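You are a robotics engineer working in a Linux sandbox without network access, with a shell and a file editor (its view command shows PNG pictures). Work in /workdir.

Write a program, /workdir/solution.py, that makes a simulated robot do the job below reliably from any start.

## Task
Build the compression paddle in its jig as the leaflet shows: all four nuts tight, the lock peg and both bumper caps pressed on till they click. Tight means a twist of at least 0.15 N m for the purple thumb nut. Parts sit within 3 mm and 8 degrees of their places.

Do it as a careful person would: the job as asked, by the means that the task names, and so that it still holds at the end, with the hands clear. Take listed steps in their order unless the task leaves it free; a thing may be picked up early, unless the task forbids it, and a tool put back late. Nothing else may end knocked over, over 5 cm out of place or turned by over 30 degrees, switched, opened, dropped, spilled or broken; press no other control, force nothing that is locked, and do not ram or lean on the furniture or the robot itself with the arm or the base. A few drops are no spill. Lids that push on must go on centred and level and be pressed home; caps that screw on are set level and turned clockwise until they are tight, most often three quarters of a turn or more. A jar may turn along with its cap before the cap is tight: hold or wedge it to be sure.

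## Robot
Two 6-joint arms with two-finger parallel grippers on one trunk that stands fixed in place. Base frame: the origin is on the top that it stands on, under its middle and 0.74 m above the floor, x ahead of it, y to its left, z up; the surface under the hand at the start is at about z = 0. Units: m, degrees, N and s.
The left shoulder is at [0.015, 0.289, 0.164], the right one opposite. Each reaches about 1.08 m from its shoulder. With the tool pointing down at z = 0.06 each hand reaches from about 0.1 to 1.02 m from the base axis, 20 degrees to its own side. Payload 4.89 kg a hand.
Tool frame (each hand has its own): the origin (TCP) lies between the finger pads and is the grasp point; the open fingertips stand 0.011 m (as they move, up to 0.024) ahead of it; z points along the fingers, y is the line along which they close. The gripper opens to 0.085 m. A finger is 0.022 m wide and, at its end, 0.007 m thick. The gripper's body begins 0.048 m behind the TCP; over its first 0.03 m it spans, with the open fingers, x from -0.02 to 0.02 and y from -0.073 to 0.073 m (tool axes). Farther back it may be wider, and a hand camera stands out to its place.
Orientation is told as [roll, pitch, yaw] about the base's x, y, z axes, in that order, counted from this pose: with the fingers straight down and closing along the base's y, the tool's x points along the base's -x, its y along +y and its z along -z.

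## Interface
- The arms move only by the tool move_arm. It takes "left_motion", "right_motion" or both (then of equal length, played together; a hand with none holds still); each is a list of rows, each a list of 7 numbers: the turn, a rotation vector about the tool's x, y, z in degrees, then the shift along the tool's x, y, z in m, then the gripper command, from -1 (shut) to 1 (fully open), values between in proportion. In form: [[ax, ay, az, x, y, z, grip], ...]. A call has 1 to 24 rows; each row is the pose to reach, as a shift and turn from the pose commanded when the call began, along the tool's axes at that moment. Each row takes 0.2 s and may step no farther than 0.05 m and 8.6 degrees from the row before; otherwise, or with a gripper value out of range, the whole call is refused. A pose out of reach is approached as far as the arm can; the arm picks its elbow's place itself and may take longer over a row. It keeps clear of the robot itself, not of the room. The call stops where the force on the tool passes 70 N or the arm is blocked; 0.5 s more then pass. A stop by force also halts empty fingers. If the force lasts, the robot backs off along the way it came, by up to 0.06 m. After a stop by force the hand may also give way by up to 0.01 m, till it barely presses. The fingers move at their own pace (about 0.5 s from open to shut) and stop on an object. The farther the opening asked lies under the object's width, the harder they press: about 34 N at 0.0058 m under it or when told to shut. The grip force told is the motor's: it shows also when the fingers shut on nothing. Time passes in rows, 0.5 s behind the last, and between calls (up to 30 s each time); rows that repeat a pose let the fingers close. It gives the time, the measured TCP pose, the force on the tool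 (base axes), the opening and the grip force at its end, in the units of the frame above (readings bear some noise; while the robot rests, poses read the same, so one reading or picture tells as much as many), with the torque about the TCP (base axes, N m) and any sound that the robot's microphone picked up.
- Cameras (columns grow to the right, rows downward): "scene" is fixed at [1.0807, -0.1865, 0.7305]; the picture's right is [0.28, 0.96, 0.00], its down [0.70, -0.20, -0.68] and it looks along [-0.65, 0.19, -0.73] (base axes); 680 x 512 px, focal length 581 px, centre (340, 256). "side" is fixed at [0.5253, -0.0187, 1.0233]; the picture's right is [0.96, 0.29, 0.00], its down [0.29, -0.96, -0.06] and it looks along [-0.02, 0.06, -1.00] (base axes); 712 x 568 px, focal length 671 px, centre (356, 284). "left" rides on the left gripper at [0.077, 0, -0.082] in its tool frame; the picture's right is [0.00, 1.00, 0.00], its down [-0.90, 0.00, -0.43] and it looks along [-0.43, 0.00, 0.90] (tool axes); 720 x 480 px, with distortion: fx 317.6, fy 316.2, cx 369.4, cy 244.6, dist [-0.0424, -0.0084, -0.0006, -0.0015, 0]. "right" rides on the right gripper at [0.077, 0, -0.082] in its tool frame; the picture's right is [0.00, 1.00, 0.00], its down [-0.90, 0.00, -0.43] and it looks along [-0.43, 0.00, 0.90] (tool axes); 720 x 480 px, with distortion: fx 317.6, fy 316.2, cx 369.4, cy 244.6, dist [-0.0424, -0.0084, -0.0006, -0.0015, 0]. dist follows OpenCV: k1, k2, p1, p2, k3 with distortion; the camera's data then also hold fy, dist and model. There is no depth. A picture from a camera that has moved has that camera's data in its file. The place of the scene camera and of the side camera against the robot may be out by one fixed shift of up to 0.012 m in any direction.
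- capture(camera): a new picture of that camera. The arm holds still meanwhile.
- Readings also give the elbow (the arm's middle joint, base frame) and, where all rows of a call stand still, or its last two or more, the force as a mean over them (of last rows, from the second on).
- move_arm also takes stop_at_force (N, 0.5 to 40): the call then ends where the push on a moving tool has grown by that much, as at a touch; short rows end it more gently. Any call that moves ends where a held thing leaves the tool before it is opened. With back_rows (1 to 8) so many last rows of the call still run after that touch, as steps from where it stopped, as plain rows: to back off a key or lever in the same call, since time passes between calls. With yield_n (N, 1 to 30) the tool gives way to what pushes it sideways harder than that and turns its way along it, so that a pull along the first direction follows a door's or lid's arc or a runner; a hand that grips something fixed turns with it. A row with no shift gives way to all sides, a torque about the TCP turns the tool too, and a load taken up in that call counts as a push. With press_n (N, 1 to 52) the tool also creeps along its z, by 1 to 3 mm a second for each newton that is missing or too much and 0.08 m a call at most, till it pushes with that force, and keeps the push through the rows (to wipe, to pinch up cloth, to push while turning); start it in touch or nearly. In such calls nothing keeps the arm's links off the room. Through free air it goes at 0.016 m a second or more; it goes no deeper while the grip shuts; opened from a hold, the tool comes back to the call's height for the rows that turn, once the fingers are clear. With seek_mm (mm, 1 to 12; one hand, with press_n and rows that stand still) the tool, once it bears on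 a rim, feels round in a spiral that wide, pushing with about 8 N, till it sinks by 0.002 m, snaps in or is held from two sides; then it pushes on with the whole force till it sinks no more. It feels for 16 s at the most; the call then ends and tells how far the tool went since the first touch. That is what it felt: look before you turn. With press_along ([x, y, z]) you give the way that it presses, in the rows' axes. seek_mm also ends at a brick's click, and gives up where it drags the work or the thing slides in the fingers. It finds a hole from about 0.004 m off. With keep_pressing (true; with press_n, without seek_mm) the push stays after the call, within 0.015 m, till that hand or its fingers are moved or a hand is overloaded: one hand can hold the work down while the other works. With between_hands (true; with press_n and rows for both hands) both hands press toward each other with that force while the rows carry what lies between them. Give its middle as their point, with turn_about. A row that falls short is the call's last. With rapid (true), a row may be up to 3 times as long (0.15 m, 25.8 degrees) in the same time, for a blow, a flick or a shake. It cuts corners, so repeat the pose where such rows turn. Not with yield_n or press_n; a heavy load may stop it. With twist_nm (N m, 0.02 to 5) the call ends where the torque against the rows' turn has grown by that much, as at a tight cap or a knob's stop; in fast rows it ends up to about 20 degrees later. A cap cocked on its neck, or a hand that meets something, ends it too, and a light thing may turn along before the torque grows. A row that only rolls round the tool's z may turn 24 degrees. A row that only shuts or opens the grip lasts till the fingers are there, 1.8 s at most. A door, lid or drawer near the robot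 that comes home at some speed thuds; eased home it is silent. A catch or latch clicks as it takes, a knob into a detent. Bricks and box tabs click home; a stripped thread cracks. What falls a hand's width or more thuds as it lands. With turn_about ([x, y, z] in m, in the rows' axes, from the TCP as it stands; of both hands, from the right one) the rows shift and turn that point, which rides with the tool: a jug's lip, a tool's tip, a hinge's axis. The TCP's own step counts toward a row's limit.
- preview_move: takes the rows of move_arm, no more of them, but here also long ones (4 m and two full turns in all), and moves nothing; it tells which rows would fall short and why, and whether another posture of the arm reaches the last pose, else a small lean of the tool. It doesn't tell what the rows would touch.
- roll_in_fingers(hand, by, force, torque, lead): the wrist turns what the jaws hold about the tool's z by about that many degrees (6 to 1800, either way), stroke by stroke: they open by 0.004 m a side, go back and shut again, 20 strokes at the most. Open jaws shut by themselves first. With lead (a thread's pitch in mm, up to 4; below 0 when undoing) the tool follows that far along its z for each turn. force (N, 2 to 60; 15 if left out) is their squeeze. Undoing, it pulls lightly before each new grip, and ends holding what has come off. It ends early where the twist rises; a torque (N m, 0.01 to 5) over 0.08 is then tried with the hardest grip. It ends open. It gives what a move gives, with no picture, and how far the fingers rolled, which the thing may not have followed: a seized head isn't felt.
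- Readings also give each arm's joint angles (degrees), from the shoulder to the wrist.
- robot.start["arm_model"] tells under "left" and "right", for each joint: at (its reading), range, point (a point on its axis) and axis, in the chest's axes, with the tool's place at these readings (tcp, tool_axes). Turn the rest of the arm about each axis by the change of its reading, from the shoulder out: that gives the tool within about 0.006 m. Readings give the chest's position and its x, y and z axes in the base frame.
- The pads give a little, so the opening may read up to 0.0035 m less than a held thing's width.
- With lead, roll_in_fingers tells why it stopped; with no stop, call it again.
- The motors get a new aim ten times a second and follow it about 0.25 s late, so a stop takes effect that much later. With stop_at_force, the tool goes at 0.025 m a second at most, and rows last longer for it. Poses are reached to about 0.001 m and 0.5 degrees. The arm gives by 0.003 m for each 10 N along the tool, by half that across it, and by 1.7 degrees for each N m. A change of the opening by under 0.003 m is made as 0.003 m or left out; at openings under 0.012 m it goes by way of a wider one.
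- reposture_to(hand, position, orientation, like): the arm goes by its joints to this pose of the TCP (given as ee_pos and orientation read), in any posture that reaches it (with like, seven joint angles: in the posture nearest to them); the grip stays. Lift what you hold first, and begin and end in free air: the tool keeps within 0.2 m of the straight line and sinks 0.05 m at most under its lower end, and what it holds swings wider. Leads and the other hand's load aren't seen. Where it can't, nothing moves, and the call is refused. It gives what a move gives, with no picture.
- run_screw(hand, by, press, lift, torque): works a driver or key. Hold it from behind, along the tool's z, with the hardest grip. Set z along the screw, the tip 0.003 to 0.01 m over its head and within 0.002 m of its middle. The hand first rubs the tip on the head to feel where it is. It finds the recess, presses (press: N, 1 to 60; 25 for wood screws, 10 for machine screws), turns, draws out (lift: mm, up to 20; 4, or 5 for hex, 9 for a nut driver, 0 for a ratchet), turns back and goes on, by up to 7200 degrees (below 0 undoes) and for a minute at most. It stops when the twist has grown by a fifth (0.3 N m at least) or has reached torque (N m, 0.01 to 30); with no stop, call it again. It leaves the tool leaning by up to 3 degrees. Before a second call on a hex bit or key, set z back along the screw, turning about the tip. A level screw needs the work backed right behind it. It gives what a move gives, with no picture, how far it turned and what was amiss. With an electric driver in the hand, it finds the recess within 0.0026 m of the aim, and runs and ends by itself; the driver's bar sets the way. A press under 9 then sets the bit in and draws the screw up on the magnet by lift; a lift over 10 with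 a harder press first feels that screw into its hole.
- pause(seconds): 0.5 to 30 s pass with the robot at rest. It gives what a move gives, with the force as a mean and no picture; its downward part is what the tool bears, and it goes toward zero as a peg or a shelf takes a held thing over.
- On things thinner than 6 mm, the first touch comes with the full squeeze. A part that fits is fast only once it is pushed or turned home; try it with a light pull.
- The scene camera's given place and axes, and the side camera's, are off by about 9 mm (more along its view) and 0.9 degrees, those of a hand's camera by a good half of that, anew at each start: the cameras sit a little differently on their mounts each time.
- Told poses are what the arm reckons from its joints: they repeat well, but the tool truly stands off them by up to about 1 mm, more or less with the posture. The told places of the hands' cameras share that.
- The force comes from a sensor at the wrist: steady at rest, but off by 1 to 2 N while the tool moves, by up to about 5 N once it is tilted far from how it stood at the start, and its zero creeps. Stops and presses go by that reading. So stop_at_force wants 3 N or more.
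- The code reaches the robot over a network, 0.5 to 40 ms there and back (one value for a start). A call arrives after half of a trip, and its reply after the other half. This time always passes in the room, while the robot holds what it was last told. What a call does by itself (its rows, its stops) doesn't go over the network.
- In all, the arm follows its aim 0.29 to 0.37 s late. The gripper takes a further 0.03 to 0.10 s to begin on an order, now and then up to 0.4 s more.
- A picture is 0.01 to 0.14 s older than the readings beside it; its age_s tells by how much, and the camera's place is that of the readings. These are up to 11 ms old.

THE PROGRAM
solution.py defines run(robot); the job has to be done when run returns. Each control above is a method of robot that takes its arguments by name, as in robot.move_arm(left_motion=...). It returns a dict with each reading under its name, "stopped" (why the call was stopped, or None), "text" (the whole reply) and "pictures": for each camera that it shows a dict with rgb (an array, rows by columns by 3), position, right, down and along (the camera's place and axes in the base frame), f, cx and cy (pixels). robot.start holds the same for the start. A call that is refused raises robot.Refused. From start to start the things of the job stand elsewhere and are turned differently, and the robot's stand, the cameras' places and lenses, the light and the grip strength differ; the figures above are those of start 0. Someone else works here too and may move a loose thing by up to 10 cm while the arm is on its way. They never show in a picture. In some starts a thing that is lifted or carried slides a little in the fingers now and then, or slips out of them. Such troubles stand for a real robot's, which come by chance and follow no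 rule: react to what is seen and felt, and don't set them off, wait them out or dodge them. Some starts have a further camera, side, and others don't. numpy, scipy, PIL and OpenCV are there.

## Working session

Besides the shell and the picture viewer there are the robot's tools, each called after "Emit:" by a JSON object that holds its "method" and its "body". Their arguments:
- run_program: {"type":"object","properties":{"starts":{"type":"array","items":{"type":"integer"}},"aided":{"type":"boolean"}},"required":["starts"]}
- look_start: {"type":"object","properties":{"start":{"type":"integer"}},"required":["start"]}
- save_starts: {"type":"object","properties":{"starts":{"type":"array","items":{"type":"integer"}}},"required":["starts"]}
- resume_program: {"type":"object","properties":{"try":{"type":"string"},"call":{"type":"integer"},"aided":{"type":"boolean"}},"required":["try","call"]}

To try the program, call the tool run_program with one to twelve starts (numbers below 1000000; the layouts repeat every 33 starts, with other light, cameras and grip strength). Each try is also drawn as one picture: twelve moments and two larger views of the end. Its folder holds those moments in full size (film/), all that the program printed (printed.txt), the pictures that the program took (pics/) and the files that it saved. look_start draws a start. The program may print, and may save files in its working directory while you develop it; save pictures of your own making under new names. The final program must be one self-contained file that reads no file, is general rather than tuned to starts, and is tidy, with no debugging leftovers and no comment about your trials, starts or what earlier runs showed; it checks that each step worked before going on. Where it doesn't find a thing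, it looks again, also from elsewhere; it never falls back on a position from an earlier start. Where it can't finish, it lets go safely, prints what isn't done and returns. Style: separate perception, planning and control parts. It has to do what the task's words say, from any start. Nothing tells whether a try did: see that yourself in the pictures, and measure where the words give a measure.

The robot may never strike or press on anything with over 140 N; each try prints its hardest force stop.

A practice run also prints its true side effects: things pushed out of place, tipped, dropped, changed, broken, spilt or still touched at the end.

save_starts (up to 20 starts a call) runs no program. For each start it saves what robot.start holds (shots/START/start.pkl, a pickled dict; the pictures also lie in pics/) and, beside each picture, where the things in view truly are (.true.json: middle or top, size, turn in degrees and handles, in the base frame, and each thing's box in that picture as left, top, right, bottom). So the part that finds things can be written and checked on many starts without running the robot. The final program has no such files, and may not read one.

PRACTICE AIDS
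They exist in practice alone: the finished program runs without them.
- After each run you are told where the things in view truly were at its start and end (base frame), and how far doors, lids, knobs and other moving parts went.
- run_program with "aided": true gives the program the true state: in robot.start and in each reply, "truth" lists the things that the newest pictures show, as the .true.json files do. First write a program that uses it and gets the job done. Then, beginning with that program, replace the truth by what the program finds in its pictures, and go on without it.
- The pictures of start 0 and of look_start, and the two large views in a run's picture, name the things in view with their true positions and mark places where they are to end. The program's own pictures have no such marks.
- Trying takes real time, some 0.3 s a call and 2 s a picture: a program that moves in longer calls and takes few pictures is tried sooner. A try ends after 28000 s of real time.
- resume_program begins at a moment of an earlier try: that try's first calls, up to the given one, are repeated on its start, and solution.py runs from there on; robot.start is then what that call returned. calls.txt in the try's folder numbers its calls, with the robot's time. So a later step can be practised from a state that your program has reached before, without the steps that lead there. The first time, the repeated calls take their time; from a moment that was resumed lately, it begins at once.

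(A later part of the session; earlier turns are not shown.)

```bash
cd /workdir && cat src/h_control.py src/i_job.py
```

```text
# ---------------------------------------------------------------------------
# Control: one hand
# ---------------------------------------------------------------------------
ROW_SHIFT, ROW_TURN, ROWS_PER_CALL = 0.04, 7.5, 24
TOUCH = 6.0


def fingers_down(position, yaw):
    return Pose(position, turn(UP, yaw) @ FINGERS_DOWN)


class Hand:
    """Moves one arm. `pose` is where the tool is, `aim` where it was last told to be."""

    def __init__(self, robot, side):
        self.robot, self.side = robot, side
        self.arm, self.lens = Linkage(robot.start, side), Lens()
        self.read(robot.start)
        self.aim = self.pose
        self.grip = self.opening if self.squeeze < 5 else 0.0

    def read(self, reply):
        def told(name):
            return np.array(reply[f"{self.side}_{name}"], float)
        axes = Rotation.from_euler("xyz", told("orientation"), degrees=True).as_matrix() @ FINGERS_DOWN
        self.pose = Pose(told("ee_pos"), axes)
        self.force, self.moment, self.joints = told("force"), told("moment"), told("joint angles")
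        self.opening, self.squeeze = float(told("grip_width")), float(told("grip_force"))
        self.reply = reply
        return reply

    def play(self, poses, **options):
        """One call through the given poses."""
        command = float(np.clip(2 * self.grip / FULL_OPENING - 1, -1, 1))
        steps = [self.aim.inverse() @ pose for pose in poses]
        rows = [[*Rotation.from_matrix(s.R).as_rotvec(degrees=True).tolist(), *s.p.tolist(), command] for s in steps]
        reply = self.read(self.robot.move_arm(**{self.side + "_motion": rows}, **options))
        lag = np.r_[self.pose.p - poses[-1].p, Rotation.from_matrix(self.pose.R @ poses[-1].R.T).as_rotvec()]
        if reply["stopped"] or "press_n" in options:
            self.aim = self.pose
        elif np.linalg.norm(steps[-1].p) > 0.02 and np.linalg.norm(lag[:3]) < 2 * MM:
            self.aim = poses[-1].nudged(0.4 * lag)
        else:
            self.aim = poses[-1]
        return reply

    def follow(self, *goals, pace=ROW_SHIFT, **options):
        """Go in straight lines through the goals; tells whether the last one was reached."""
        poses = [self.aim]
        for goal in goals:
            if np.linalg.norm(goal.p - poses[-1].p) > 0.01 * MM or goal.angle_to(poses[-1]) > 0.01:
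                poses += self.arm.line(poses[-1], goal, pace, ROW_TURN) + [goal] * (1 if goal is goals[-1] else 2)
        for first in range(1, len(poses), ROWS_PER_CALL):
            if self.play(poses[first:first + ROWS_PER_CALL], **options)["stopped"]:
                return False
        return np.linalg.norm(self.pose.p - goals[-1].p) < 3 * MM and self.pose.angle_to(goals[-1]) < 3

    def lower(self, goal, stand_off):
        """Go straight down toward the goal, slowly over the last stretch, till something is touched."""
        if self.follow(goal.raised(stand_off), pace=0.005, stop_at_force=TOUCH):
            self.follow(goal, pace=0.002, stop_at_force=TOUCH)

        self.grip = opening
        self.play([self.aim])

    def holds(self, width):
        return self.squeeze > 8 and abs(self.opening + 1 * MM - width) < 3.5 * MM

    def press(self, force):
        """Push along the tool; tells whether a click was heard."""
        return "heard" in self.play([self.aim] * 5, press_n=force)["text"]

    def screw(self, degrees, torque):
        """Turn a nut clockwise in the fingers; tells how far, and whether the twist reached the torque."""
        reply = self.read(self.robot.roll_in_fingers(hand=self.side, by=degrees, force=15, torque=torque, lead=1.0))
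        self.aim, self.grip = self.pose, self.opening
        return reply["fingers rolled"], "twist" in (reply["stopped"] or "")

    def unfold(self):
        """Bring a wrist that is flipped over into the usual posture."""
        if self.joints[5] < 0:
            self.follow(self.pose.at_height(0.45))
            goal = self.arm.pose(self.pose.p + 0.1 * X_AXIS, -UP, 0)
            like = [float(angle) for angle in self.arm.posture(goal.p, -UP).joints(0)]
            self.read(self.robot.reposture_to(hand=self.side, position=goal.p.tolist(),
                                              orientation=[0, 0, goal.yaw + 180], like=like))
            self.aim = self.pose

    def links(self):
        """Capsules round the arm and its hand as they stand."""
        return self.arm.posture(self.pose.p, self.pose.R[:, 2]).links() + [(self.pose.at([0, 0, -0.12]), self.pose.p, 0.06)]

    def look(self):
        return View(self.robot.capture(camera=self.side)["pictures"][self.side], self.pose, self.opening, self.lens)


# ---------------------------------------------------------------------------
# The job
# ---------------------------------------------------------------------------
SURVEY_HEIGHT = 0.36
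SURVEY = ((0.56, -0.14, -45), (0.44, -0.02, -135), (0.33, 0.15, -135), (0.27, 0.2, -45), (0.36, 0.02, 45))
CALIBRATION = ((-150, 0.14, 0, 0), (-100, 0.10, -0.04, 0.04), (-50, 0.08, -0.03, 0), (0, 0.08, 0, 0),
               (50, 0.14, -0.02, 0.02), (100, 0.10, -0.04, -0.04), (150, 0.08, -0.03, 0))  # roll, height, shift
WORK_AREA = (0.4, -0.03)
ATTEMPTS = 3
TIGHT = 0.25


class Setback(Exception):
    """Something went wrong that a fresh attempt may mend."""


class Job:
    """The left hand builds the paddle; the right one, whose arm would brush the leaflet, keeps out of the way."""

    def __init__(self, robot):
        self.robot = robot
        self.hand, self.idle = Hand(robot, "left"), Hand(robot, "right")
        self.bench = Bench()
        self.grasp = self.load = None
        self.barred, self.work_views = [], []

    def room(self, but=None):
        return Room(self.hand.arm, self.bench, self.idle.links(), but)

    def planner(self, but=None):
        return Planner(self.room(but), self.hand.aim, self.barred)

    def go(self, goal, opening=None):
        """Travel to the goal by a clear way, with the load or with the fingers this far open."""
        hand = self.hand
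        widest = self.grasp.width if self.load else max(opening, hand.opening)
        route = goal and self.room().route(hand.aim, goal, widest, self.load)
        if not route and not self.load and hand.opening > opening + 3 * MM:
            hand.set_grip(opening)
            route = goal and self.room().route(hand.aim, goal, opening)
        if not route:
            raise Setback("there is no clear way")
        if not self.load:
            hand.grip = opening
        arrived = hand.follow(*route, pace=0.03 if self.load else ROW_SHIFT)
        if self.load and not hand.holds(self.grasp.width):
            raise Setback("the part left the fingers")
        if not arrived:
            self.barred.append(goal)
            raise Setback("the arm did not get there")
        if not self.load and abs(hand.opening - opening) > 3 * MM:
            hand.set_grip(opening)

    # --- looking -----------------------------------------------------------

    def survey(self, turned=0):
        views = []
        for x, y, yaw in SURVEY:
            pose = fingers_down((x, y, SURVEY_HEIGHT), yaw + turned)
            if abs(self.hand.arm.roll(pose)) < ROLL_LIMIT:
                self.hand.grip = FULL_OPENING
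                self.hand.follow(self.hand.aim.at_height(SURVEY_HEIGHT), pose)
                views.append(self.hand.look())
        return views

    def prepare(self):
        """Clear the right arm away, find the jig, measure the camera on it, and map the bench."""
        hand, bench = self.hand, self.bench
        for each in (self.idle, hand):
            each.unfold()
        self.idle.follow(self.idle.aim.at_height(max(0.4, self.idle.aim.p[2])), self.idle.arm.parked())
        views = []
        for turned in (0, 40, -40):
            views += self.survey(turned)
            hand.lens.gain = table_gain([view.raw for view in views])
            bench.find_jig(views, WORK_AREA, 0.4)
            bench.find_leaflet(views, WORK_AREA, 0.48)
            if bench.built and bench.leaflet:
                break
        else:
            raise Setback("the jig and its leaflet were not found")
        close = []
        for roll, height, *shift in CALIBRATION:
            pose = hand.arm.pose(bench.jig.p + UP * height, -UP, roll) @ Pose((*shift, 0))
            if self.room().gap(pose, FULL_OPENING) >= AMPLE_GAP:
                self.go(pose, FULL_OPENING)
                close.append(hand.look())
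        fit = calibrate(views + close, bench.jig)
        if fit.share < LEAST_SHARE:
            raise Setback("the camera could not be measured on the jig")
        bench.built[JIG.name].pose = fit.pose
        bench.find_leaflet(views, WORK_AREA, 0.48)
        bench.find_furnishings(views, (WORK_AREA[0] - 0.05, WORK_AREA[1]), 0.52)
        bench.update(views, WORK_AREA, 0.44)

    def look_at(self, point, distance=0.085, across=None):
        self.go(self.room().viewpoint(point, self.hand.aim, distance, across), FULL_OPENING)
        return self.hand.look()

    def look_round(self, point):
        """Look from some height, from two sides, at all that lies round the point."""
        first = self.look_at(point, 0.17)
        self.bench.update([first, self.look_at(point, 0.17, first.tool)], point, 0.19)

    def choose(self, kind, misses):
        """A loose part of this kind; where none is known, search the bench for one."""
        for turned in (0, 40, -40, None):
            parts = [part for part in self.bench.loose if part.kind is kind]
            if parts:
                return min(parts, key=lambda part: (sum(flat_distance(part.centre, p) < 0.01 for p in misses),
                                                    not part.upright, flat_distance(part.centre, self.bench.jig.p)))
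            if turned is not None:
                self.bench.update(self.survey(turned), WORK_AREA, 0.44)
        raise Setback(f"no {kind.name} was found")

    def recognise(self, part, view):
        """Update the bench round a part from a close picture; returns the part as seen in it, or None."""
        seen = [other for other in self.bench.update([view], part.centre, 0.12) if other.kind is part.kind
                and flat_distance(other.centre, part.centre) < 0.02 and (other.kind is not PEG or other.quality > 0.45)]
        if seen:
            return min(seen, key=lambda other: flat_distance(other.centre, part.centre))
        return part if part in self.bench.loose and self.bench.track(part, view) else None

    # --- fetching ----------------------------------------------------------

    def close_in(self, step, part):
        """Look at a part from two sides, ending over it; returns its next transfer, or None if it has moved."""
        planned = self.planner(part).plan(part, step)
        first = self.look_at(part.centre, across=planned and planned.grasp.tool)
        seen = self.recognise(part, first)
        if seen is None:
            self.bench.loose = [other for other in self.bench.loose if other is not part]
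            self.look_round(part.centre)
            return None
        grasp = self.plan(step, seen).grasp
        self.go(grasp.tool.raised(HOVER), grasp.opening)
        second = self.hand.look()
        part = self.recognise(seen, second) or seen
        if part not in self.bench.loose or flat_distance(part.centre, seen.centre) > 3 * MM:
            return None
        sharpen(part, [first, second], self.bench.screens_round(part))
        return self.plan(step, part)

    def plan(self, step, part):
        transfer = self.planner(part).plan(part, step)
        if transfer is None:
            raise Setback("there is no room to take the part")
        return transfer

    def pick(self, grasp):
        hand, part = self.hand, grasp.part
        self.go(grasp.tool.raised(HOVER), grasp.opening)
        if not hand.follow(grasp.tool, pace=0.005, stop_at_force=TOUCH):
            self.barred.append(grasp.tool)
            raise Setback("the fingers met something")
        hand.set_grip(grasp.width - (5 if part.kind is CUP else 7) * MM)
        if not hand.holds(grasp.width):
            self.barred.append(grasp.tool)
            raise Setback("the fingers missed the part")
        self.bench.loose.remove(part)
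        self.grasp, self.load = grasp, Part(part.kind, grasp.held)
        self.first_fit = fit_in_hand(hand.look(), part.kind, self.load.pose)
        hand.follow(grasp.tool.raised(HOVER), pace=0.015)

    def let_go(self):
        self.hand.set_grip(self.grasp.opening)
        self.load = None
        self.hand.follow(self.hand.aim.raised(HOVER), pace=0.015)

    def set_down(self, goal):
        tool = goal @ self.grasp.held.inverse()
        self.go(tool.raised(HOVER / 2))
        self.hand.lower(tool.raised(-3 * MM), 8 * MM)
        self.bench.loose.append(Part(self.load.kind, goal))
        self.let_go()

    def fetch(self, step, misses):
        """Get a part into the fingers so that it can go to its seat, moving it or turning it over first if need be."""
        part = None
        for _ in range(6):
            part = part or self.choose(step.kind, misses)
            misses.append(part.centre)
            transfer, part = self.close_in(step, part), None
            if transfer:
                self.pick(transfer.grasp)
                if transfer.final:
                    return transfer
                self.set_down(transfer.goal)
                part = self.bench.loose[-1]
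        raise Setback("the part could not be taken")

    # --- putting in --------------------------------------------------------

    def insert(self, step, transfer):
        """Lower the held part into its seat, aiming by a last look at the work and at the part in the fingers."""
        hand, bench = self.hand, self.bench
        variant = step.seat(bench).inverse() @ transfer.goal
        for _ in range(3):
            self.go((step.seat(bench) @ variant @ self.load.pose.inverse()).raised(step.entry + 0.015))
            view = hand.look()
            self.follow_slip(view)
            for base in step.bases:
                bench.refit(base, self.work_views + [view], [(step.kind.shape, view.tool @ self.load.pose)])
            tool = (step.seat(bench) @ variant @ self.load.pose.inverse()).raised(step.rest)
            hand.lower(tool.raised(-3 * MM), step.entry - step.rest + 7 * MM)
            if not hand.holds(self.grasp.width):
                raise Setback("the part left the fingers")
            if hand.pose.p[2] - tool.p[2] < 2.5 * MM:
                bench.built[step.name] = Part(step.kind, step.seat(bench))
                return
            hand.follow(hand.aim.raised(0.015))
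        raise Setback("the part does not go in")

    def follow_slip(self, view):
        fit = fit_in_hand(view, self.load.kind, self.first_fit.pose)
        return
        slip = fit.pose @ self.first_fit.pose.inverse()
        moved = Part(self.load.kind, slip @ self.load.pose)
        if min(fit.share, self.first_fit.share) > LEAST_SHARE and np.linalg.norm(moved.centre - self.load.centre) > 0.8 * MM:
            self.load, self.first_fit = moved, fit

    def screw_down(self, step):
        hand, turned = self.hand, 0
        self.load = None
        while turned < 9 * 360:
            rolled, tight = hand.screw(720, TIGHT)
            turned += rolled
            if tight or rolled < 700:
                break
        hand.follow(hand.aim.raised(HOVER), pace=0.015)
        if not tight:
            raise Setback("the nut does not get tight")

    def press_home(self, step):
        hand = self.hand
        top = step.seat(self.bench).p + UP * (step.rest + step.kind.height + fingertip_reach(0))
        tool = Pose(top, leaning(hand.aim.yaw + 180, 0))
        hand.set_grip(0)
        hand.lower(tool.raised(-step.rest), step.rest + 5 * MM)
        clicked = any(hand.press(force) for force in range(10, 51, 5))
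        hand.follow(tool.raised(HOVER - step.kind.height), pace=0.015)
        if not clicked:
            raise Setback("the part does not click")

    def confirm(self, step):
        centre = self.bench.jig.at([0, 0, 0.04])
        first = self.look_at(centre, 0.11)
        self.work_views = [first, self.look_at(centre, 0.11, first.tool)]
        for name, part in self.bench.built.items():
            if name == step.name or part.kind in (CUP, BLOCK, ARM):
                self.bench.refit(name, self.work_views)

    def recover(self, step):
        hand = self.hand
        if self.load and hand.holds(self.grasp.width):
            transfer = self.planner().to_free_spot(self.grasp, step, hand.pose.p)
            self.set_down(transfer.goal)
        else:
            self.load = None
            hand.set_grip(min(hand.opening + 0.01, FULL_OPENING))
            hand.follow(hand.aim.at_height(max(hand.aim.p[2], 0.11)), pace=0.015)
            self.look_round(np.r_[hand.aim.p[:2], 0.01])

    def do(self, step):
        misses = []
        for _ in range(ATTEMPTS):
            try:
                self.insert(step, self.fetch(step, misses))
                if step.kind is NUT:
                    self.screw_down(step)
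                else:
                    self.let_go()
                    if step.rest:
                        self.press_home(step)
                self.confirm(step)
                return True
            except Setback as setback:
                print(f"{step.name}: {setback}")
                if step.name in self.bench.built:
                    return False
                self.recover(step)
        return False

    def run(self):
        self.prepare()
        for step in STEPS:
            if not self.do(step):
                print("not done:", step.name)
                break
        self.hand.follow(self.hand.aim.at_height(0.25))


def run(robot):
    Job(robot).run()
```

```bash
cd /workdir && cat dev/xlib.py dev/lib.py dev/x.sh dev/t_plan.py dev/t_why.py dev/tab.py; cat runs/013_start0/log.txt | head -80
```

```text
# ======== dev logging ========
import pickle,time,os,traceback
np.set_printoptions(precision=1,suppress=True,linewidth=200)
LOG=open('log.txt','w'); SHOTS=[]; STATE={'t':0,'job':None,'truth':None}
def log(*a): print('%6.1f'%STATE['t'],*a,file=LOG,flush=True)
def brief(r): return ' '.join(l for l in r['text'].split('\n') if not l.startswith(('clock','left_','right_','chest','left joints','right joints'))).replace("the force on the tool changed by as much as was asked; the commanded pose now lies on the row's line, as far along as the tool got",'TOUCH')[:300]
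_read=Hand.read
def read(self,reply):
    _read(self,reply); STATE['t']=reply.get('clock',STATE['t'])
    b=brief(reply) if reply is not self.robot.start else ''
    if b.strip(): log('   ~',self.side,self.pose.p*1000,'F',self.force,'M',np.round(self.moment*100),'w%.1f g%.0f'%(self.opening*1000,self.squeeze),b)
    return reply
Hand.read=read
def look(self):
    r=self.robot.capture(camera=self.side); pic=r['pictures'][self.side]; STATE['truth']=r.get('truth')
    who='/'.join(f.name for f in traceback.extract_stack()[-5:-1] if f.name not in('w','do','run','<module>'))
    n=len(SHOTS); SHOTS.append(dict(pic={k:v for k,v in pic.items() if k!='rgb'},p=self.pose.p,R=self.pose.R,opening=self.opening,truth=r.get('truth'),who=who,t=STATE['t'],mount=(self.lens.mount.p,self.lens.mount.R),gain=self.lens.gain))
    cv2.imwrite('v%03d.png'%n,pic['rgb'][...,::-1]); pickle.dump(SHOTS,open('shots.pkl','wb')); log('  look',n,who)
    return View(pic,self.pose,self.opening,self.lens)
Hand.look=look
NAME={'cup':'spot cup','block':'block','side arm':'side arm','nut':'nut','cap':'cap','red pin':'red','yellow pin':'yellow','lock peg':'peg','jig':'jig'}
def vs(p):
    l=[t for t in STATE['truth'] or [] if NAME[p.kind.name] in t['name']]
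    s='%s %s t%.0f q%.2f'%(p.kind.name,p.centre*1000,p.pose.tilt,p.quality)
    if not l: return s
    t=min(l,key=lambda t:flat_distance(t['centre'],p.centre))
    return s+' | true-est %s z%.1f tilt %s'%((np.array(t['centre'])-p.centre)[:2]*1000,(t['foot_top_z'][0]-p.bottom)*1000,t['tilt'])
def wrap_(owner,name,after=None,before=None):
    f=getattr(owner,name) if isinstance(owner,type) else owner[name]
    def w(*a,**k):
        if before: before(*a,**k)
        r=f(*a,**k)
        if after: after(r,*a,**k)
        return r
    setattr(owner,name,w) if isinstance(owner,type) else owner.__setitem__(name,w)
_print=print
def print(*a,**k):
    if 'file' in k: return _print(*a,**k)
    log('PRINT',*a); _print('%.0f'%STATE['t'],*a)
def dump(job,name): pickle.dump(dict(mount=(job.hand.lens.mount.p,job.hand.lens.mount.R),gain=job.hand.lens.gain,leaflet=(job.bench.leaflet.p,job.bench.leaflet.R),table=job.bench.table,trays=[(t.p,t.R) for t in job.bench.trays],clutter=job.bench.clutter,
    loose=[(p.kind.name,p.pose.p,p.pose.R,p.quality) for p in job.bench.loose],built={n:(p.kind.name,p.pose.p,p.pose.R) for n,p in job.bench.built.items()},aim=(job.hand.aim.p,job.hand.aim.R),calls=STATE.get('calls',0)),open('state_%s.pkl'%name.replace(' ','_'),'wb'))
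wrap_(Job,'do',before=lambda j,s,*a:(log('STEP',s.name,'loose',len(j.bench.loose)),dump(j,s.name)))
wrap_(Job,'pick',before=lambda j,g:log(' pick',vs(g.part),'yaw%.0f tilt%d h%.1f s%.1f open%.0f tip%d roll%.0f'%(g.yaw,g.tilt,g.height,g.shift,g.opening*1000,g.tip,j.hand.arm.roll(g.tool))),after=lambda r,j,g:log(' held w%.1f g%.0f'%(j.hand.opening*1000,j.hand.squeeze)))
wrap_(Job,'set_down',before=lambda j,g:log(' set_down at',g.p*1000,'tilt %.0f'%g.tilt))
wrap_(Hand,'lower',after=lambda r,h,g,s:log('  lowered, off goal',(h.pose.p-g.p)*1000,'F',h.force))
def _fih(r,view,kind,pose):
    a,b=Part(kind,pose),Part(kind,r.pose); log('  in hand: d',(b.centre-a.centre)*1000,'ang %.1f share %.2f n%d'%(pose.angle_to(r.pose),r.share,r.agreeing),vs(Part(kind,view.tool@r.pose)).split('|')[-1])
wrap_(globals(),'fit_in_hand',after=_fih)
def _rf0(b,name,*a,**k): STATE['old']=b.built[name].pose
wrap_(Bench,'refit',before=_rf0,after=lambda r,b,name,*a,**k:log('  refit',name,'d',(r.pose.p-STATE['old'].p)*1000,'%.1f deg share %.2f n%d'%(wrap(r.pose.yaw-STATE['old'].yaw),r.share,r.agreeing),vs(b.built[name]).split('|')[-1]))
def _sh0(part,*a): STATE['old']=part.centre
wrap_(globals(),'sharpen',before=_sh0,after=lambda r,part,*a:log('  sharpen d',(part.centre-STATE['old'])*1000))
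wrap_(globals(),'calibrate',after=lambda r,v,*a:log('calibrated share %.2f n%d views %d mount'%(r.share,r.agreeing,len(v)),(v[0].lens.mount.p-Lens.NOMINAL.p)*1000))
wrap_(Job,'prepare',after=lambda r,j:log('prepared',[p.kind.name[:4] for p in j.bench.loose]))

def _fl(r,h,*g,**k):
    if 'stop_at_force' in k and r: log('   guarded arrive off',(h.pose.p-g[-1].p)*1000)
wrap_(Hand,'follow',after=_fl)
import glob,pickle,sys
PIXEL_ORIGIN=0.0
for f in sorted(glob.glob('/workdir/src/*.py')):
    exec(compile(open(f).read(),f,'exec'))
sys.path.insert(0,'/workdir/dev')
from mont import mont
np.set_printoptions(precision=2,suppress=True,linewidth=200)
def cam_tool(pic):
    R=np.c_[pic['right'],pic['down'],pic['along']]; U,_,V=np.linalg.svd(R)
    return Pose(pic['position'],U@V)@nominal_mount().inverse()
def draw(view,items,box=None,k=4,gain=1.2,ms=None,pad=15):
    pts=[]
    for shape,pose in items:
        e,_=shape.visible_edges(pose.local(view.camera.p)); pts.append(view.project(pose.at(e.point)))
    pts=np.concatenate(pts)
    H,W=view.raw.shape[:2]
    if box is None:
        lo=np.clip(pts.min(0)-pad,0,[W-9,H-9]).astype(int); hi=np.clip(pts.max(0)+pad,lo+8,[W,H]).astype(int)
    else: lo,hi=np.array(box[:2]),np.array(box[2:])
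    if k>20: k=k/max(hi-lo)
    im=np.clip(view.rgb[lo[1]:hi[1],lo[0]:hi[0],::-1]*gain,0,255).astype(np.uint8)
    im=cv2.resize(im,None,fx=k,fy=k,interpolation=cv2.INTER_CUBIC)
    for p in pts: cv2.circle(im,tuple(np.round(((p-lo+0.5)*k-0.5)*16).astype(int).tolist()),14,(0,255,0),-1,cv2.LINE_AA,4)
    if ms is not None:
        for p in ms.pixels: cv2.circle(im,tuple(np.round(((p-lo+0.5)*k-0.5)*16).astype(int).tolist()),14,(0,0,255),-1,cv2.LINE_AA,4)
    return im
def load(folder,name,lens):
    d=pickle.load(open(f'/workdir/runs/{folder}/{name}.pkl','rb')); v=View(d[0],Pose(d[1],d[2]),d[3],lens); v.truth=d[4] if len(d)>4 else None; return v
def quick_balance(views):
    px=np.concatenate([v.raw[::6,::6].reshape(-1,3) for v in views]).astype(float)
    g=(px[:,1]>1.1*px[:,0])&(px[:,1]>1.02*px[:,2])&(px[:,0]>0.65*px[:,1])&(px[:,1]>50)
    views[0].lens.gain=TABLE_RGB/np.median(px[g],0)
def things(views):
    T={}
    for v in views:
        for t in v.truth or []: T.setdefault((t['name'],round(t['centre'][0]*100/2),round(t['centre'][1]*100/2)),t)
    return list(T.values())
class Run:
    def __init__(s,f):
        s.f='/workdir/runs/'+f; s.S=pickle.load(open(s.f+'/shots.pkl','rb')); s.lens=Lens(); s.lens.mount=Pose(*s.S[-1]['mount']); s.lens.gain=s.S[-1]['gain']
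    def __getitem__(s,n):
        d=s.S[n]; pic=dict(d['pic']); pic['rgb']=np.ascontiguousarray(cv2.imread(s.f+'/v%03d.png'%n)[...,::-1]); v=View(pic,Pose(d['p'],d['R']),d['opening'],s.lens); v.truth=d['truth']; v.who=d['who']; v.n=n; return v
    def bench(s,name):
        d=pickle.load(open(s.f+'/state_%s.pkl'%name.replace(' ','_'),'rb')); K={k.name:k for k in list(PARTS)+[JIG]}; B=Bench(); B.leaflet=Pose(*d['leaflet']); B.table=d['table']; B.trays=[Pose(*t) for t in d['trays']]; B.clutter=d['clutter']
        B.loose=[Part(K[k],Pose(p,R),q) for k,p,R,q in d['loose']]; B.built={n:Part(K[k],Pose(p,R)) for n,(k,p,R) in d['built'].items()}; return B
def show(view,items=(),box=None,k=1.0,gain=1.1,text=None,matches=None,pad=20):
    pts=[np.zeros((0,2))]
    for shape,pose in items:
        e,_=edges_in_sight(view,shape,pose,0,()); pts.append(view.project(pose.at(e.point)))
    pts=np.concatenate(pts); H,W=view.raw.shape[:2]
    if box=='auto': lo=np.clip(pts.min(0)-pad,0,[W-9,H-9]).astype(int); hi=np.clip(pts.max(0)+pad,lo+8,[W,H]).astype(int)
    elif box is None: lo,hi=np.array([0,0]),np.array([W,H])
    else: lo,hi=np.array(box[:2]),np.array(box[2:])
    if k>20: k=k/max(hi-lo)
    im=np.clip((view.raw[lo[1]:hi[1],lo[0]:hi[0]]*view.lens.gain)[...,::-1]*gain,0,255).astype(np.uint8)
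    im=cv2.resize(im,None,fx=k,fy=k,interpolation=cv2.INTER_CUBIC if k>=1 else cv2.INTER_AREA)
    for P,c in ((pts,(0,255,0)),(matches.pixels if matches else [],(0,0,255))):
        for p in P: cv2.circle(im,tuple(np.round(((p-lo+0.5)*k-0.5)*16).astype(int).tolist()),12,c,-1,cv2.LINE_AA,4)
    if text: cv2.putText(im,str(text),(3,14),0,.5,(0,255,255))
    return im
#!/bin/bash
cat /workdir/src/*.py /workdir/dev/xlib.py "$1" > /workdir/solution.py; python3 -c "compile(open('/workdir/solution.py').read(),'s','exec')"
from lib import *
from tab import truth
import time
KN={'spot cup':CUP,'block':BLOCK,'side arm':ARM,'nut':NUT,'cap':CAP,'red':RED_PIN,'yellow':YELLOW_PIN,'peg':PEG}
def bench_of(T):
    B=Bench()
    for t in T:
        n=t['name']; c=np.array(t['centre'])
        if 'jig' in n: B.built['jig']=Part(JIG,Pose.level((*c[:2],0),t['yaw']))
        elif 'tray' in n: B.trays.append(Pose.level((*c[:2],0),t['yaw']))
        elif 'leaf' in n: B.leaflet=Pose.level((*c[:2],0),t['yaw']+180)@Pose((0,.0965,0))
    if B.leaflet is None: B.leaflet=Pose.level(B.jig.p+heading(225)*.135,-45)
    for t in T:
        for k,kind in KN.items():
            if k in t['name'] and 'tray' not in t['name']:
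                c=t['centre']; lying=t['tilt']>45
                B.loose.append(Part(kind,resting(kind,c,B.floor(c),t['yaw']+(90 if kind is ARM else 0),90 if lying else 0)))
    L=B.leaflet; e=B.jig.p
    B.table=cv2.convexHull(L.at([[-.7,-.3,0],[.7,-.3,0],[.7,.40,0],[-.7,.40,0]])[:,:2].astype(np.float32))
    return B
def sim(s,verbose=False,move=None):
    st=pickle.load(open(f'/workdir/shots/{s}/start.pkl','rb')); arm,other=Linkage(st,'left'),Linkage(st,'right'); P=other.parked(); OL=other.posture(P.p,P.R[:,2]).links()
    B=bench_of(truth(s)); now=arm.pose(B.jig.p+UP*.14,-UP,0); out=[]; t0=time.time()
    for step in STEPS:
        c=[p for p in B.loose if p.kind is step.kind]
        if not c: out.append(step.name+' MISSING'); B.built[step.name]=Part(step.kind,step.seat(B)); continue
        part=c[0]
        if move: move(B,part,arm,OL)
        for k in range(4):
            room=Room(arm,B,OL,part); tr=Planner(room,now,[]).plan(part,step)
            if tr is None: out.append(f'{step.name} NOPLAN {part.centre*1000} t{part.pose.tilt:.0f}'); break
            g=tr.grasp; full=Room(arm,B,OL); vp=full.viewpoint(part.centre,now,0.085,g.tool)
            place=tr.goal@g.held.inverse(); hov=place.raised(step.entry+.015 if tr.final else .03)
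            r=[vp and full.route(now,vp,FULL_OPENING),vp and full.route(vp,g.tool.raised(HOVER),g.opening),room.route(g.tool.raised(HOVER),hov,g.width,Part(part.kind,g.held))]
            pl=Planner(room,now,[]); ga,gb=pl.access(g.tool,g.width,g.opening),pl.access(place,g.width,g.opening)
            odd=not tr.final or not g.plain or ga<.0025 or gb<.0015 or not all(r)
            if odd and not (part.kind is PEG and g.tip==90 and all(r) and min(ga,gb)>=.0025): out.append(f"{part.kind.name}{'' if tr.final else '*'}[t{g.tilt} h{g.height} s{g.shift} tip{g.tip} {ga*1000:.0f}/{gb*1000:.0f}]"+('' if all(r) else f' NOROUTE{[bool(x) for x in r]}'))
            now=place.raised(HOVER); part.pose=tr.goal
            if tr.final: break
        else: out.append(step.name+' LOOP')
        B.loose.remove(part); B.built[step.name]=Part(step.kind,step.seat(B))
    print(s,'%.0fs'%(time.time()-t0),' '.join(out),flush=True)
if __name__=='__main__':
    for s in map(int,sys.argv[1:]): sim(s)
from t_plan import *
def why(room,tool,opening):
    po=room.arm.posture(tool.p,tool.R[:,2]); r=room.arm.roll(tool)
    if not po.allows(r): return 'posture roll %.0f bend %.0f'%(r,po.bend)
    links=po.links(); out=[]
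    for i,l in enumerate(links[2:]):
        m=beads([l])
        for k,(tree,rad) in enumerate(room.trees): out.append(((tree.query(m[:,:3])[0]-m[:,3]).min()-rad-.004,f'link{i+2}/group{k}'))
    lo,hi=hand_boxes(round(opening,3)); balls=np.r_[room.balls,beads(links[:5])+(0,0,0,.012)]
    for i in range(len(lo)):
        p=tool.local(balls[:,:3]); d=np.linalg.norm(np.maximum(np.maximum(lo[i]-p,p-hi[i]),0),axis=1)-balls[:,3]; j=d.argmin(); out.append((d[j],f'box{i} vs {room.bench.jig.local(balls[j,:3])*1000} r{balls[j,3]}'))
    g,n=min(out); return '%.1f %s roll %.0f'%(g*1000,n,r)
if __name__=='__main__':
  for s in (0,7,15):
    st=pickle.load(open(f'/workdir/shots/{s}/start.pkl','rb')); arm,other=Linkage(st,'left'),Linkage(st,'right'); P=other.parked(); OL=other.posture(P.p,P.R[:,2]).links()
    B=bench_of(truth(s)); B.loose=[]; print(s,B.jig.yaw,B.leaflet.local(B.jig.p))
    for step in STEPS[:8]:
        room=Room(arm,B,OL); seat=step.seat(B)
        if step.kind is ARM:
            for f in (0,180): print(step.name,why(room,fingers_down(seat.p+UP*.0265,seat.yaw+f),.032))
        if step.kind is NUT:
            w=[why(room,fingers_down(seat.p+UP*.027,y),.038) for y in YAWS]; print(step.name,min([x for x in w if x[0]!='p'],key=lambda x:float(x.split()[0])))
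        B.built[step.name]=Part(step.kind,seat)
import json,glob,os,collections,numpy as np
def truth(s):
    T={}
    out=[]
    for f in glob.glob(f'/workdir/shots/{s}/pics/*.true.json'):
        for t in json.load(open(f))['things']:
            k=(t['name'],tuple(t['centre']))
            T[k]=t
    return list(T.values())
if __name__=='__main__':
    S=sorted(int(x) for x in os.listdir('/workdir/shots'))
    by=collections.defaultdict(list)
    for s in S:
        for t in truth(s): by[t['name']].append((s,t))
    for n,l in by.items():
        c=np.array([t['centre'] for s,t in l])
        print(n,len(l),'x',c[:,0].min(),c[:,0].max(),'y',c[:,1].min(),c[:,1].max(),'z',sorted(set(c[:,2])),set(tuple(t['size']) for s,t in l))
        print('   yaw',[int(t['yaw']) for s,t in l][:40])
        print('   tilt',[(s,t['tilt']) for s,t in l if t['tilt']>0])
    print([s for s in S if os.path.exists(f'/workdir/shots/{s}/pics/000_side.png')])
   6.7   look 0 prepare/survey
  10.7   look 1 prepare/survey
  13.4   look 2 prepare/survey
  17.4   look 3 prepare/survey
  21.5   look 4 prepare/survey
  26.3   look 5 prepare
  28.6   look 6 prepare
  30.8   look 7 prepare
  33.1   look 8 prepare
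  35.4   look 9 prepare
  37.7   look 10 prepare
  39.9   look 11 prepare
  39.9 calibrated share 0.97 n2981 views 12 mount [ 3.3  2.8 -2. ]
  39.9 prepared ['lock', 'yell', 'red ', 'cap', 'cap', 'nut', 'nut', 'nut', 'nut', 'side', 'side', 'bloc', 'cup']
  39.9 STEP cup loose 13
  61.1   look 12 fetch/close_in/look_at
  67.2   look 13 fetch/close_in
  67.2   sharpen d [-0.  -0.  -1.7]
  67.2  pick cup [142.5  90.7  16.3] t0 q0.77 | true-est [ 0.5 -0.7] z1.7 tilt 0 yaw316 tilt0 h14.0 s0.0 open85 tip0 roll-9
  73.6    guarded arrive off [-0.1 -0.3  0.4]
  74.6   look 14 fetch/pick
  74.6   in hand: d [-0.3 -0.  -0.1] ang 1.4 share 0.78 n105  true-est [ 0.4 -0.2] z2.0 tilt 0
  76.3  held w80.1 g23
  80.9   look 15 insert
  80.9   in hand: d [ 0.3 -0.1 -1.4] ang 0.6 share 0.74 n110  true-est [0.  0.5] z-0.2 tilt 0
  80.9   refit jig d [-0.2 -0.3  0. ] 0.1 deg share 0.73 n122  true-est [ 0.6 -0.2] z-0.0 tilt 0
  82.4    guarded arrive off [-0.2 -0.2  0. ]
  84.7    ~ left [422.1 -73.5  35.5] F [0.  0.1 0.5] M [0. 3. 1.] w80.1 g22 stopped in row 8 (left hand): TOUCH
  84.7   lowered, off goal [ 0.1 -0.5  1.9] F [0.  0.1 0.5]
  88.8   look 16 confirm/look_at
  91.7   look 17 confirm/look_at
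  91.7   refit cup d [ 0.1 -0.5 -0. ] -0.3 deg share 0.68 n261  true-est [-0.1  0.5] z-0.0 tilt 0
  91.7 STEP block loose 12
  94.1   look 18 fetch/close_in/look_at
  98.8   look 19 fetch/close_in
  98.8   sharpen d [ 0.4 -0.4 -0.4]
  98.8  pick block [ 503.3 -260.1   17.6] t0 q0.92 | true-est [0.7 0.1] z0.4 tilt 0 yaw315 tilt0 h10.0 s0.0 open52 tip0 roll-2
 105.0    guarded arrive off [ 0.1 -0.5  0.7]
 106.7   look 20 fetch/pick
 106.7   in hand: d [ 0.6 -0.1  1. ] ang 0.0 share 0.98 n209  true-est [-0.   0.4] z1.0 tilt 0
 108.3  held w39.9 g33
 112.8   look 21 insert
 112.8   in hand: d [-0.2 -0.   0.2] ang 0.1 share 0.95 n202  true-est [0.3 0.4] z0.2 tilt 0
 112.8   refit jig d [0.5 0.4 0. ] -0.0 deg share 1.00 n583  true-est [ 0.2 -0.6] z-0.0 tilt 0
 114.3    guarded arrive off [-0.5 -0.3 -0.5]
 116.8    ~ left [339.1 -16.7  43.1] F [-0.3 -0.5 -2.2] M [ 9. -3.  0.] w39.9 g33 stopped in row 10 (left hand): TOUCH
 116.8   lowered, off goal [-0.6 -0.3  3.6] F [-0.3 -0.5 -2.2]
 120.7   look 22 confirm/look_at
 123.6   look 23 confirm/look_at
 123.6   refit cup d [-0.   0.8 -0. ] 0.0 deg share 0.80 n293  true-est [-0.1 -0.3] z0.0 tilt 0
 123.6   refit block d [-0.4  0.4 -0. ] -0.0 deg share 1.00 n528  true-est [0.8 0.1] z0.0 tilt 0
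 123.6 STEP left arm loose 12
 126.8   look 24 fetch/close_in/look_at
 131.5   look 25 fetch/close_in
 131.5   sharpen d [ 0.3 -0.3 -0.9]
 131.5  pick side arm [ 543.7 -198.9    9.1] t0 q0.94 | true-est [ 0.3 -0.1] z0.9 tilt 0 yaw-45 tilt0 h2.5 s0.0 open30 tip0 roll3
 137.3    guarded arrive off [-0.1  0.2  0.2]
 138.9   look 26 fetch/pick
 138.9   in hand: d [ 0.2 -0.1 -0.6] ang 0.1 share 1.00 n225  true-est [ 0.7 -0.4] z0.1 tilt 0
 140.6  held w18.0 g34
 146.1   look 27 insert
 146.1   in hand: d [-0.2 -0.   0.2] ang 0.2 share 0.87 n213  true-est [ 0.3 -0.7] z-0.3 tilt 0
 146.1   refit block d [-0. -0. -0.] -0.0 deg share 1.00 n551  true-est [0.8 0.1] z0.0 tilt 0
 146.1   refit cup d [ 0.  -0.1 -0. ] -0.1 deg share 0.65 n291  true-est [-0.1 -0.2] z0.0 tilt 0
 147.6    guarded arrive off [-0.7 -0.1  0.1]
 151.0    ~ left [ 359.1 -103.1   63.7] F [-0.4  0.1  0.2] M [-2. -8.  1.] w18.0 g33 stopped in row 14 (left hand): TOUCH
 151.0   lowered, off goal [ 0.  -0.8  2.2] F [-0.4  0.1  0.2]
 155.1   look 28 confirm/look_at
 158.2   look 29 confirm/look_at
 158.2   refit cup d [ 0.7  0.5 -0. ] 0.1 deg share 0.61 n174  true-est [-0.9 -0.7] z0.0 tilt 0
 158.2   refit block d [ 0.5 -0.1 -0. ] -0.0 deg share 1.00 n454  true-est [0.3 0.2] z0.0 tilt 0
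 158.2   refit left arm d [ 0.4 -0.5 -0. ] 0.1 deg share 1.00 n492  true-est [-0.4 -0.2] z0.0 tilt 0
 158.2 STEP right arm loose 12
 160.7   look 30 fetch/close_in/look_at
 160.7 PRINT right arm: there is no room to take the part
 166.0   look 31 recover/look_round/look_at
 168.9   look 32 recover/look_round/look_at
 174.4   look 33 fetch/close_in/look_at
 174.4 PRINT right arm: there is no room to take the part
 179.4   look 34 recover/look_round/look_at
```

```bash
cd /workdir && sed -n 1,200p runs/013_start4/log.txt | grep -v "  look" | head -90; echo; grep -v "  look" runs/013_start5/log.txt | head -70; ls runs/013_start5 | head -80 | tr '\n' ' '; ls runs/013_start5/film
```

```text
  40.5 calibrated share 0.96 n2870 views 12 mount [ 3.7 -1.4 -7. ]
  40.5 prepared ['lock', 'yell', 'red ', 'cap', 'cap', 'nut', 'nut', 'nut', 'nut', 'side', 'side', 'bloc', 'cup']
  40.5 STEP cup loose 13
 127.1   sharpen d [-0. -0. -0.]
 127.1  pick cup [126.   69.5  18. ] t0 q0.43 | true-est [ 0.  -0.5] z0.0 tilt 0 yaw270 tilt0 h14.0 s0.0 open85 tip0 roll33
 133.7    guarded arrive off [-0.1  0.   0.2]
 134.9   in hand: d [-0.3 -0.1  0.8] ang 0.7 share 0.57 n89  true-est [ 0.3 -0.3] z1.0 tilt 0
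 136.6  held w77.2 g19
 141.8   in hand: d [-0.  -0.   0.4] ang 0.3 share 0.68 n107  true-est [-0.2  0.3] z1.1 tilt 0
 141.8   refit jig d [-0.2  0.2  0. ] 0.0 deg share 0.94 n131  true-est [-0.5  0.1] z-0.0 tilt 0
 143.4    guarded arrive off [0.2 0.1 0.3]
 145.6    ~ left [ 388.3 -111.3   37. ] F [ 0.  -0.5  0.4] M [ 5. -3. -1.] w77.2 g19 stopped in row 8 (left hand): TOUCH
 145.6   lowered, off goal [ 0.3 -0.1  3.4] F [ 0.  -0.5  0.4]
 152.9   refit cup d [ 0.4 -0.4  0. ] -0.1 deg share 0.76 n278  true-est [-0.4 -0.4] z-0.0 tilt 0
 152.9 STEP block loose 12
 160.7   sharpen d [ 0.1 -0.  -0.5]
 160.7  pick block [ 468.5 -295.3   17.5] t0 q0.93 | true-est [-0.5 -0.7] z0.5 tilt 0 yaw315 tilt0 h10.0 s0.0 open52 tip0 roll-6
 166.9    guarded arrive off [-0.1 -0.4  0.6]
 168.6   in hand: d [0.1 0.1 0.5] ang 0.1 share 1.00 n202  true-est [-0.3 -0.6] z0.4 tilt 0
 170.3  held w40.0 g33
 175.1   in hand: d [-0.1  0.   0.1] ang 0.0 share 0.99 n200  true-est [-1.  0.] z0.7 tilt 0
 175.1   refit jig d [ 0.2 -0.1  0. ] -0.1 deg share 1.00 n626  true-est [-0.7  0.2] z-0.0 tilt 0
 176.6    guarded arrive off [ 0.3 -0.2  0.4]
 179.3    ~ left [312.6 -46.   43. ] F [-0.3  0.2 -2.2] M [-3. -3.  0.] w40.0 g33 stopped in row 10 (left hand): TOUCH
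 179.3   lowered, off goal [-0.  -0.2  3.5] F [-0.3  0.2 -2.2]
 186.2   refit cup d [ 0.6  0.5 -0. ] 0.2 deg share 0.60 n238  true-est [-1.  -0.9] z-0.0 tilt 0
 186.2   refit block d [ 0.1  0.2 -0. ] -0.2 deg share 0.99 n520  true-est [-0.7 -0.4] z-0.0 tilt 0
 186.2 STEP left arm loose 12
 195.2   sharpen d [ 0.1 -0.2 -0.4]
 195.2  pick side arm [ 509.  -234.     9.6] t0 q0.94 | true-est [-1.  0.] z0.4 tilt 0 yaw-45 tilt15 h2.5 s0.0 open30 tip0 roll-1
 201.2    guarded arrive off [-0.   0.  -0.4]
 202.2   in hand: d [ 0.6 -0.1 -1.9] ang 1.5 share 1.00 n153  true-est [-0.8  0. ] z0.8 tilt 0
 204.1  held w18.0 g22
 210.7   in hand: d [-0.1 -0.   0.3] ang 0.3 share 0.89 n137  true-est [-0.2 -0.7] z1.0 tilt 0
 210.7   refit block d [-0. -0. -0.] -0.1 deg share 0.99 n522  true-est [-0.7 -0.3] z0.0 tilt 0
 210.7   refit cup d [ 0.1  0.1 -0. ] 0.1 deg share 0.59 n282  true-est [-1.2 -0.9] z-0.0 tilt 0
 212.3    guarded arrive off [ 0.4 -0.2 -0.2]
 215.9    ~ left [ 320.1 -131.3   65.9] F [-0.5 -1.3  0.3] M [ 12. -11.   2.] w18.0 g22 stopped in row 14 (left hand): TOUCH
 215.9   lowered, off goal [-0.2 -0.2  2.4] F [-0.5 -1.3  0.3]
 223.2   refit cup d [ 0.3  0.1 -0. ] -0.1 deg share 0.65 n185  true-est [-1.5 -1. ] z-0.0 tilt 0
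 223.2   refit block d [ 0.3 -0.2 -0. ] 0.1 deg share 0.98 n444  true-est [-1.  -0.2] z0.0 tilt 0
 223.2   refit left arm d [ 0.2 -0.1 -0. ] 0.2 deg share 0.99 n510  true-est [-1.1 -0.6] z0.0 tilt 0
 223.2 STEP right arm loose 12
 225.5 PRINT right arm: there is no room to take the part
 238.6 PRINT right arm: there is no room to take the part
 262.8 PRINT right arm: there is no room to take the part
 270.7 PRINT not done: right arm

  45.5 calibrated share 0.95 n2821 views 12 mount [-1.6  2.  -5.1]
  45.5 prepared ['lock', 'yell', 'red ', 'cap', 'cap', 'nut', 'nut', 'nut', 'nut', 'side', 'side', 'bloc', 'cup']
  45.5 STEP cup loose 13
 105.6   sharpen d [-0.2 -0.2 -0.6]
 105.6  pick cup [116.2  53.7  17.4] t0 q0.48 | true-est [-0.2 -0.7] z0.6 tilt 0 yaw182 tilt0 h14.0 s0.0 open85 tip0 roll118
 112.2    guarded arrive off [-0.1  0.3  0.2]
 113.5   in hand: d [-0.1 -0.1 -0.9] ang 0.9 share 0.57 n87  true-est [ 0.1 -0.2] z0.0 tilt 0
 115.2  held w77.1 g21
 118.8   in hand: d [ 0. -0. -0.] ang 0.0 share 0.58 n89  true-est [ 0.2 -0.7] z-1.2 tilt 0
 118.8   refit jig d [-0.   0.2  0. ] 0.0 deg share 0.98 n96  true-est [ 0.3 -0.3] z-0.0 tilt 0
 120.3    guarded arrive off [ 0.5 -0.5  0. ]
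 122.8    ~ left [384.2 -25.9  36.5] F [-0.1 -0.6  1.1] M [ 8. -3. -1.] w77.1 g21 stopped in row 8 (left hand): TOUCH
 122.8   lowered, off goal [ 0.2 -0.6  2.9] F [-0.1 -0.6  1.1]
 129.9   refit cup d [ 0.4 -0.1  0. ] -0.1 deg share 0.80 n258  true-est [-0.4 -0.6] z-0.0 tilt 0
 129.9 STEP block loose 12
 137.1   sharpen d [ 0.1 -0.1 -0.5]
 137.1  pick block [ 455.1 -299.9   17.5] t0 q0.93 | true-est [-0.1 -0.1] z0.5 tilt 0 yaw312 tilt0 h10.0 s0.0 open52 tip0 roll-4
 143.4    guarded arrive off [-0.2 -0.5  0.6]
 144.5   in hand: d [ 0.3 -0.   0.6] ang 0.1 share 1.00 n199  true-est [0.3 0. ] z0.5 tilt 0
 146.2  held w39.9 g28
 148.8   in hand: d [ 0. -0. -0.] ang 0.0 share 0.99 n198  true-est [ 0.6 -0.3] z-0.3 tilt 0
 148.8   refit jig d [-0.1 -0.1  0. ] -0.0 deg share 0.96 n535  true-est [ 0.4 -0.2] z-0.0 tilt 0
 150.4    guarded arrive off [-0.2 -0.2 -0.1]
 153.0    ~ left [313.  -96.2  42.9] F [-0.4  0.  -1.2] M [ 0. -6.  1.] w39.9 g28 stopped in row 10 (left hand): TOUCH
 153.0   lowered, off goal [-0.3 -0.1  3.4] F [-0.4  0.  -1.2]
 159.9   refit cup d [ 0.  -0.2 -0. ] 0.0 deg share 0.73 n274  true-est [-0.4 -0.4] z0.0 tilt 0
 159.9   refit block d [-0.3 -0.1 -0. ] -0.1 deg share 0.99 n522  true-est [ 0.  -0.8] z0.0 tilt 0
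 159.9 STEP left arm loose 12
 162.5 PRINT left arm: there is no room to take the part
 182.2   sharpen d [ 0.  -0.1 -0.2]
 182.2  pick side arm [ 498.5 -240.3    9.8] t0 q0.95 | true-est [-0.5 -0.7] z0.2 tilt 0 yaw-48 tilt0 h2.5 s0.0 open30 tip0 roll1
 188.2    guarded arrive off [ 0.2 -0.1  0.1]
 189.2   in hand: d [ 0.1 -0.1  0.3] ang 0.2 share 1.00 n207  true-est [-0.4 -0.7] z0.3 tilt 0
 191.0  held w18.0 g29
 194.2   in hand: d [-0.  -0.1  0.2] ang 0.2 share 0.89 n186  true-est [-0.  -0.5] z0.3 tilt 0
 194.2   refit block d [ 0. -0. -0.] -0.0 deg share 0.99 n517  true-est [-0.  -0.8] z0.0 tilt 0
 194.2   refit cup d [ 0.5 -0.4 -0. ] -0.0 deg share 0.77 n352  true-est [-0.9  0. ] z0.0 tilt 0
 195.8    guarded arrive off [ 0.1  0.4 -0.1]
 199.3    ~ left [402.4 -93.2  64.4] F [0.  0.6 1.1] M [-2. -1.  2.] w18.0 g29 stopped in row 14 (left hand): TOUCH
 199.3   lowered, off goal [0.5 0.1 2.9] F [0.  0.6 1.1]
 206.2   refit cup d [ 0.2  0.1 -0. ] 0.1 deg share 0.68 n180  true-est [-1.  -0.1] z0.0 tilt 0
 206.2   refit block d [ 0.4  0.1 -0. ] 0.1 deg share 0.97 n470  true-est [-0.4 -0.9] z0.0 tilt 0
 206.2   refit left arm d [ 0.7  0.2 -0. ] 0.0 deg share 0.98 n516  true-est [-0.6 -0.9] z0.0 tilt 0
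 206.2 STEP right arm loose 12
 208.8 PRINT right arm: there is no room to take the part
 222.4 PRINT right arm: there is no room to take the part
 235.0 PRINT right arm: there is no room to take the part
 242.8 PRINT not done: right arm
calls.txt film film.png log.txt pics printed.txt shots.pkl solution.py state_block.pkl state_cup.pkl state_left_arm.pkl state_right_arm.pkl v000.png v001.png v002.png v003.png v004.png v005.png v006.png v007.png v008.png v009.png v010.png v011.png v012.png v013.png v014.png v015.png v016.png v017.png v018.png v019.png v020.png v021.png v022.png v023.png v024.png v025.png v026.png v027.png v028.png v029.png v030.png v031.png v032.png v033.png v034.png v035.png v036.png v037.png v038.png v039.png v040.png v041.png v042.png v043.png v044.png v045.png v046.png v047.png 00_0s.png
01_12s.png
02_34s.png
03_67s.png
04_89s.png
05_106s.png
06_126s.png
07_140s.png
08_165s.png
09_188s.png
10_225s.png
11_247s.png
```

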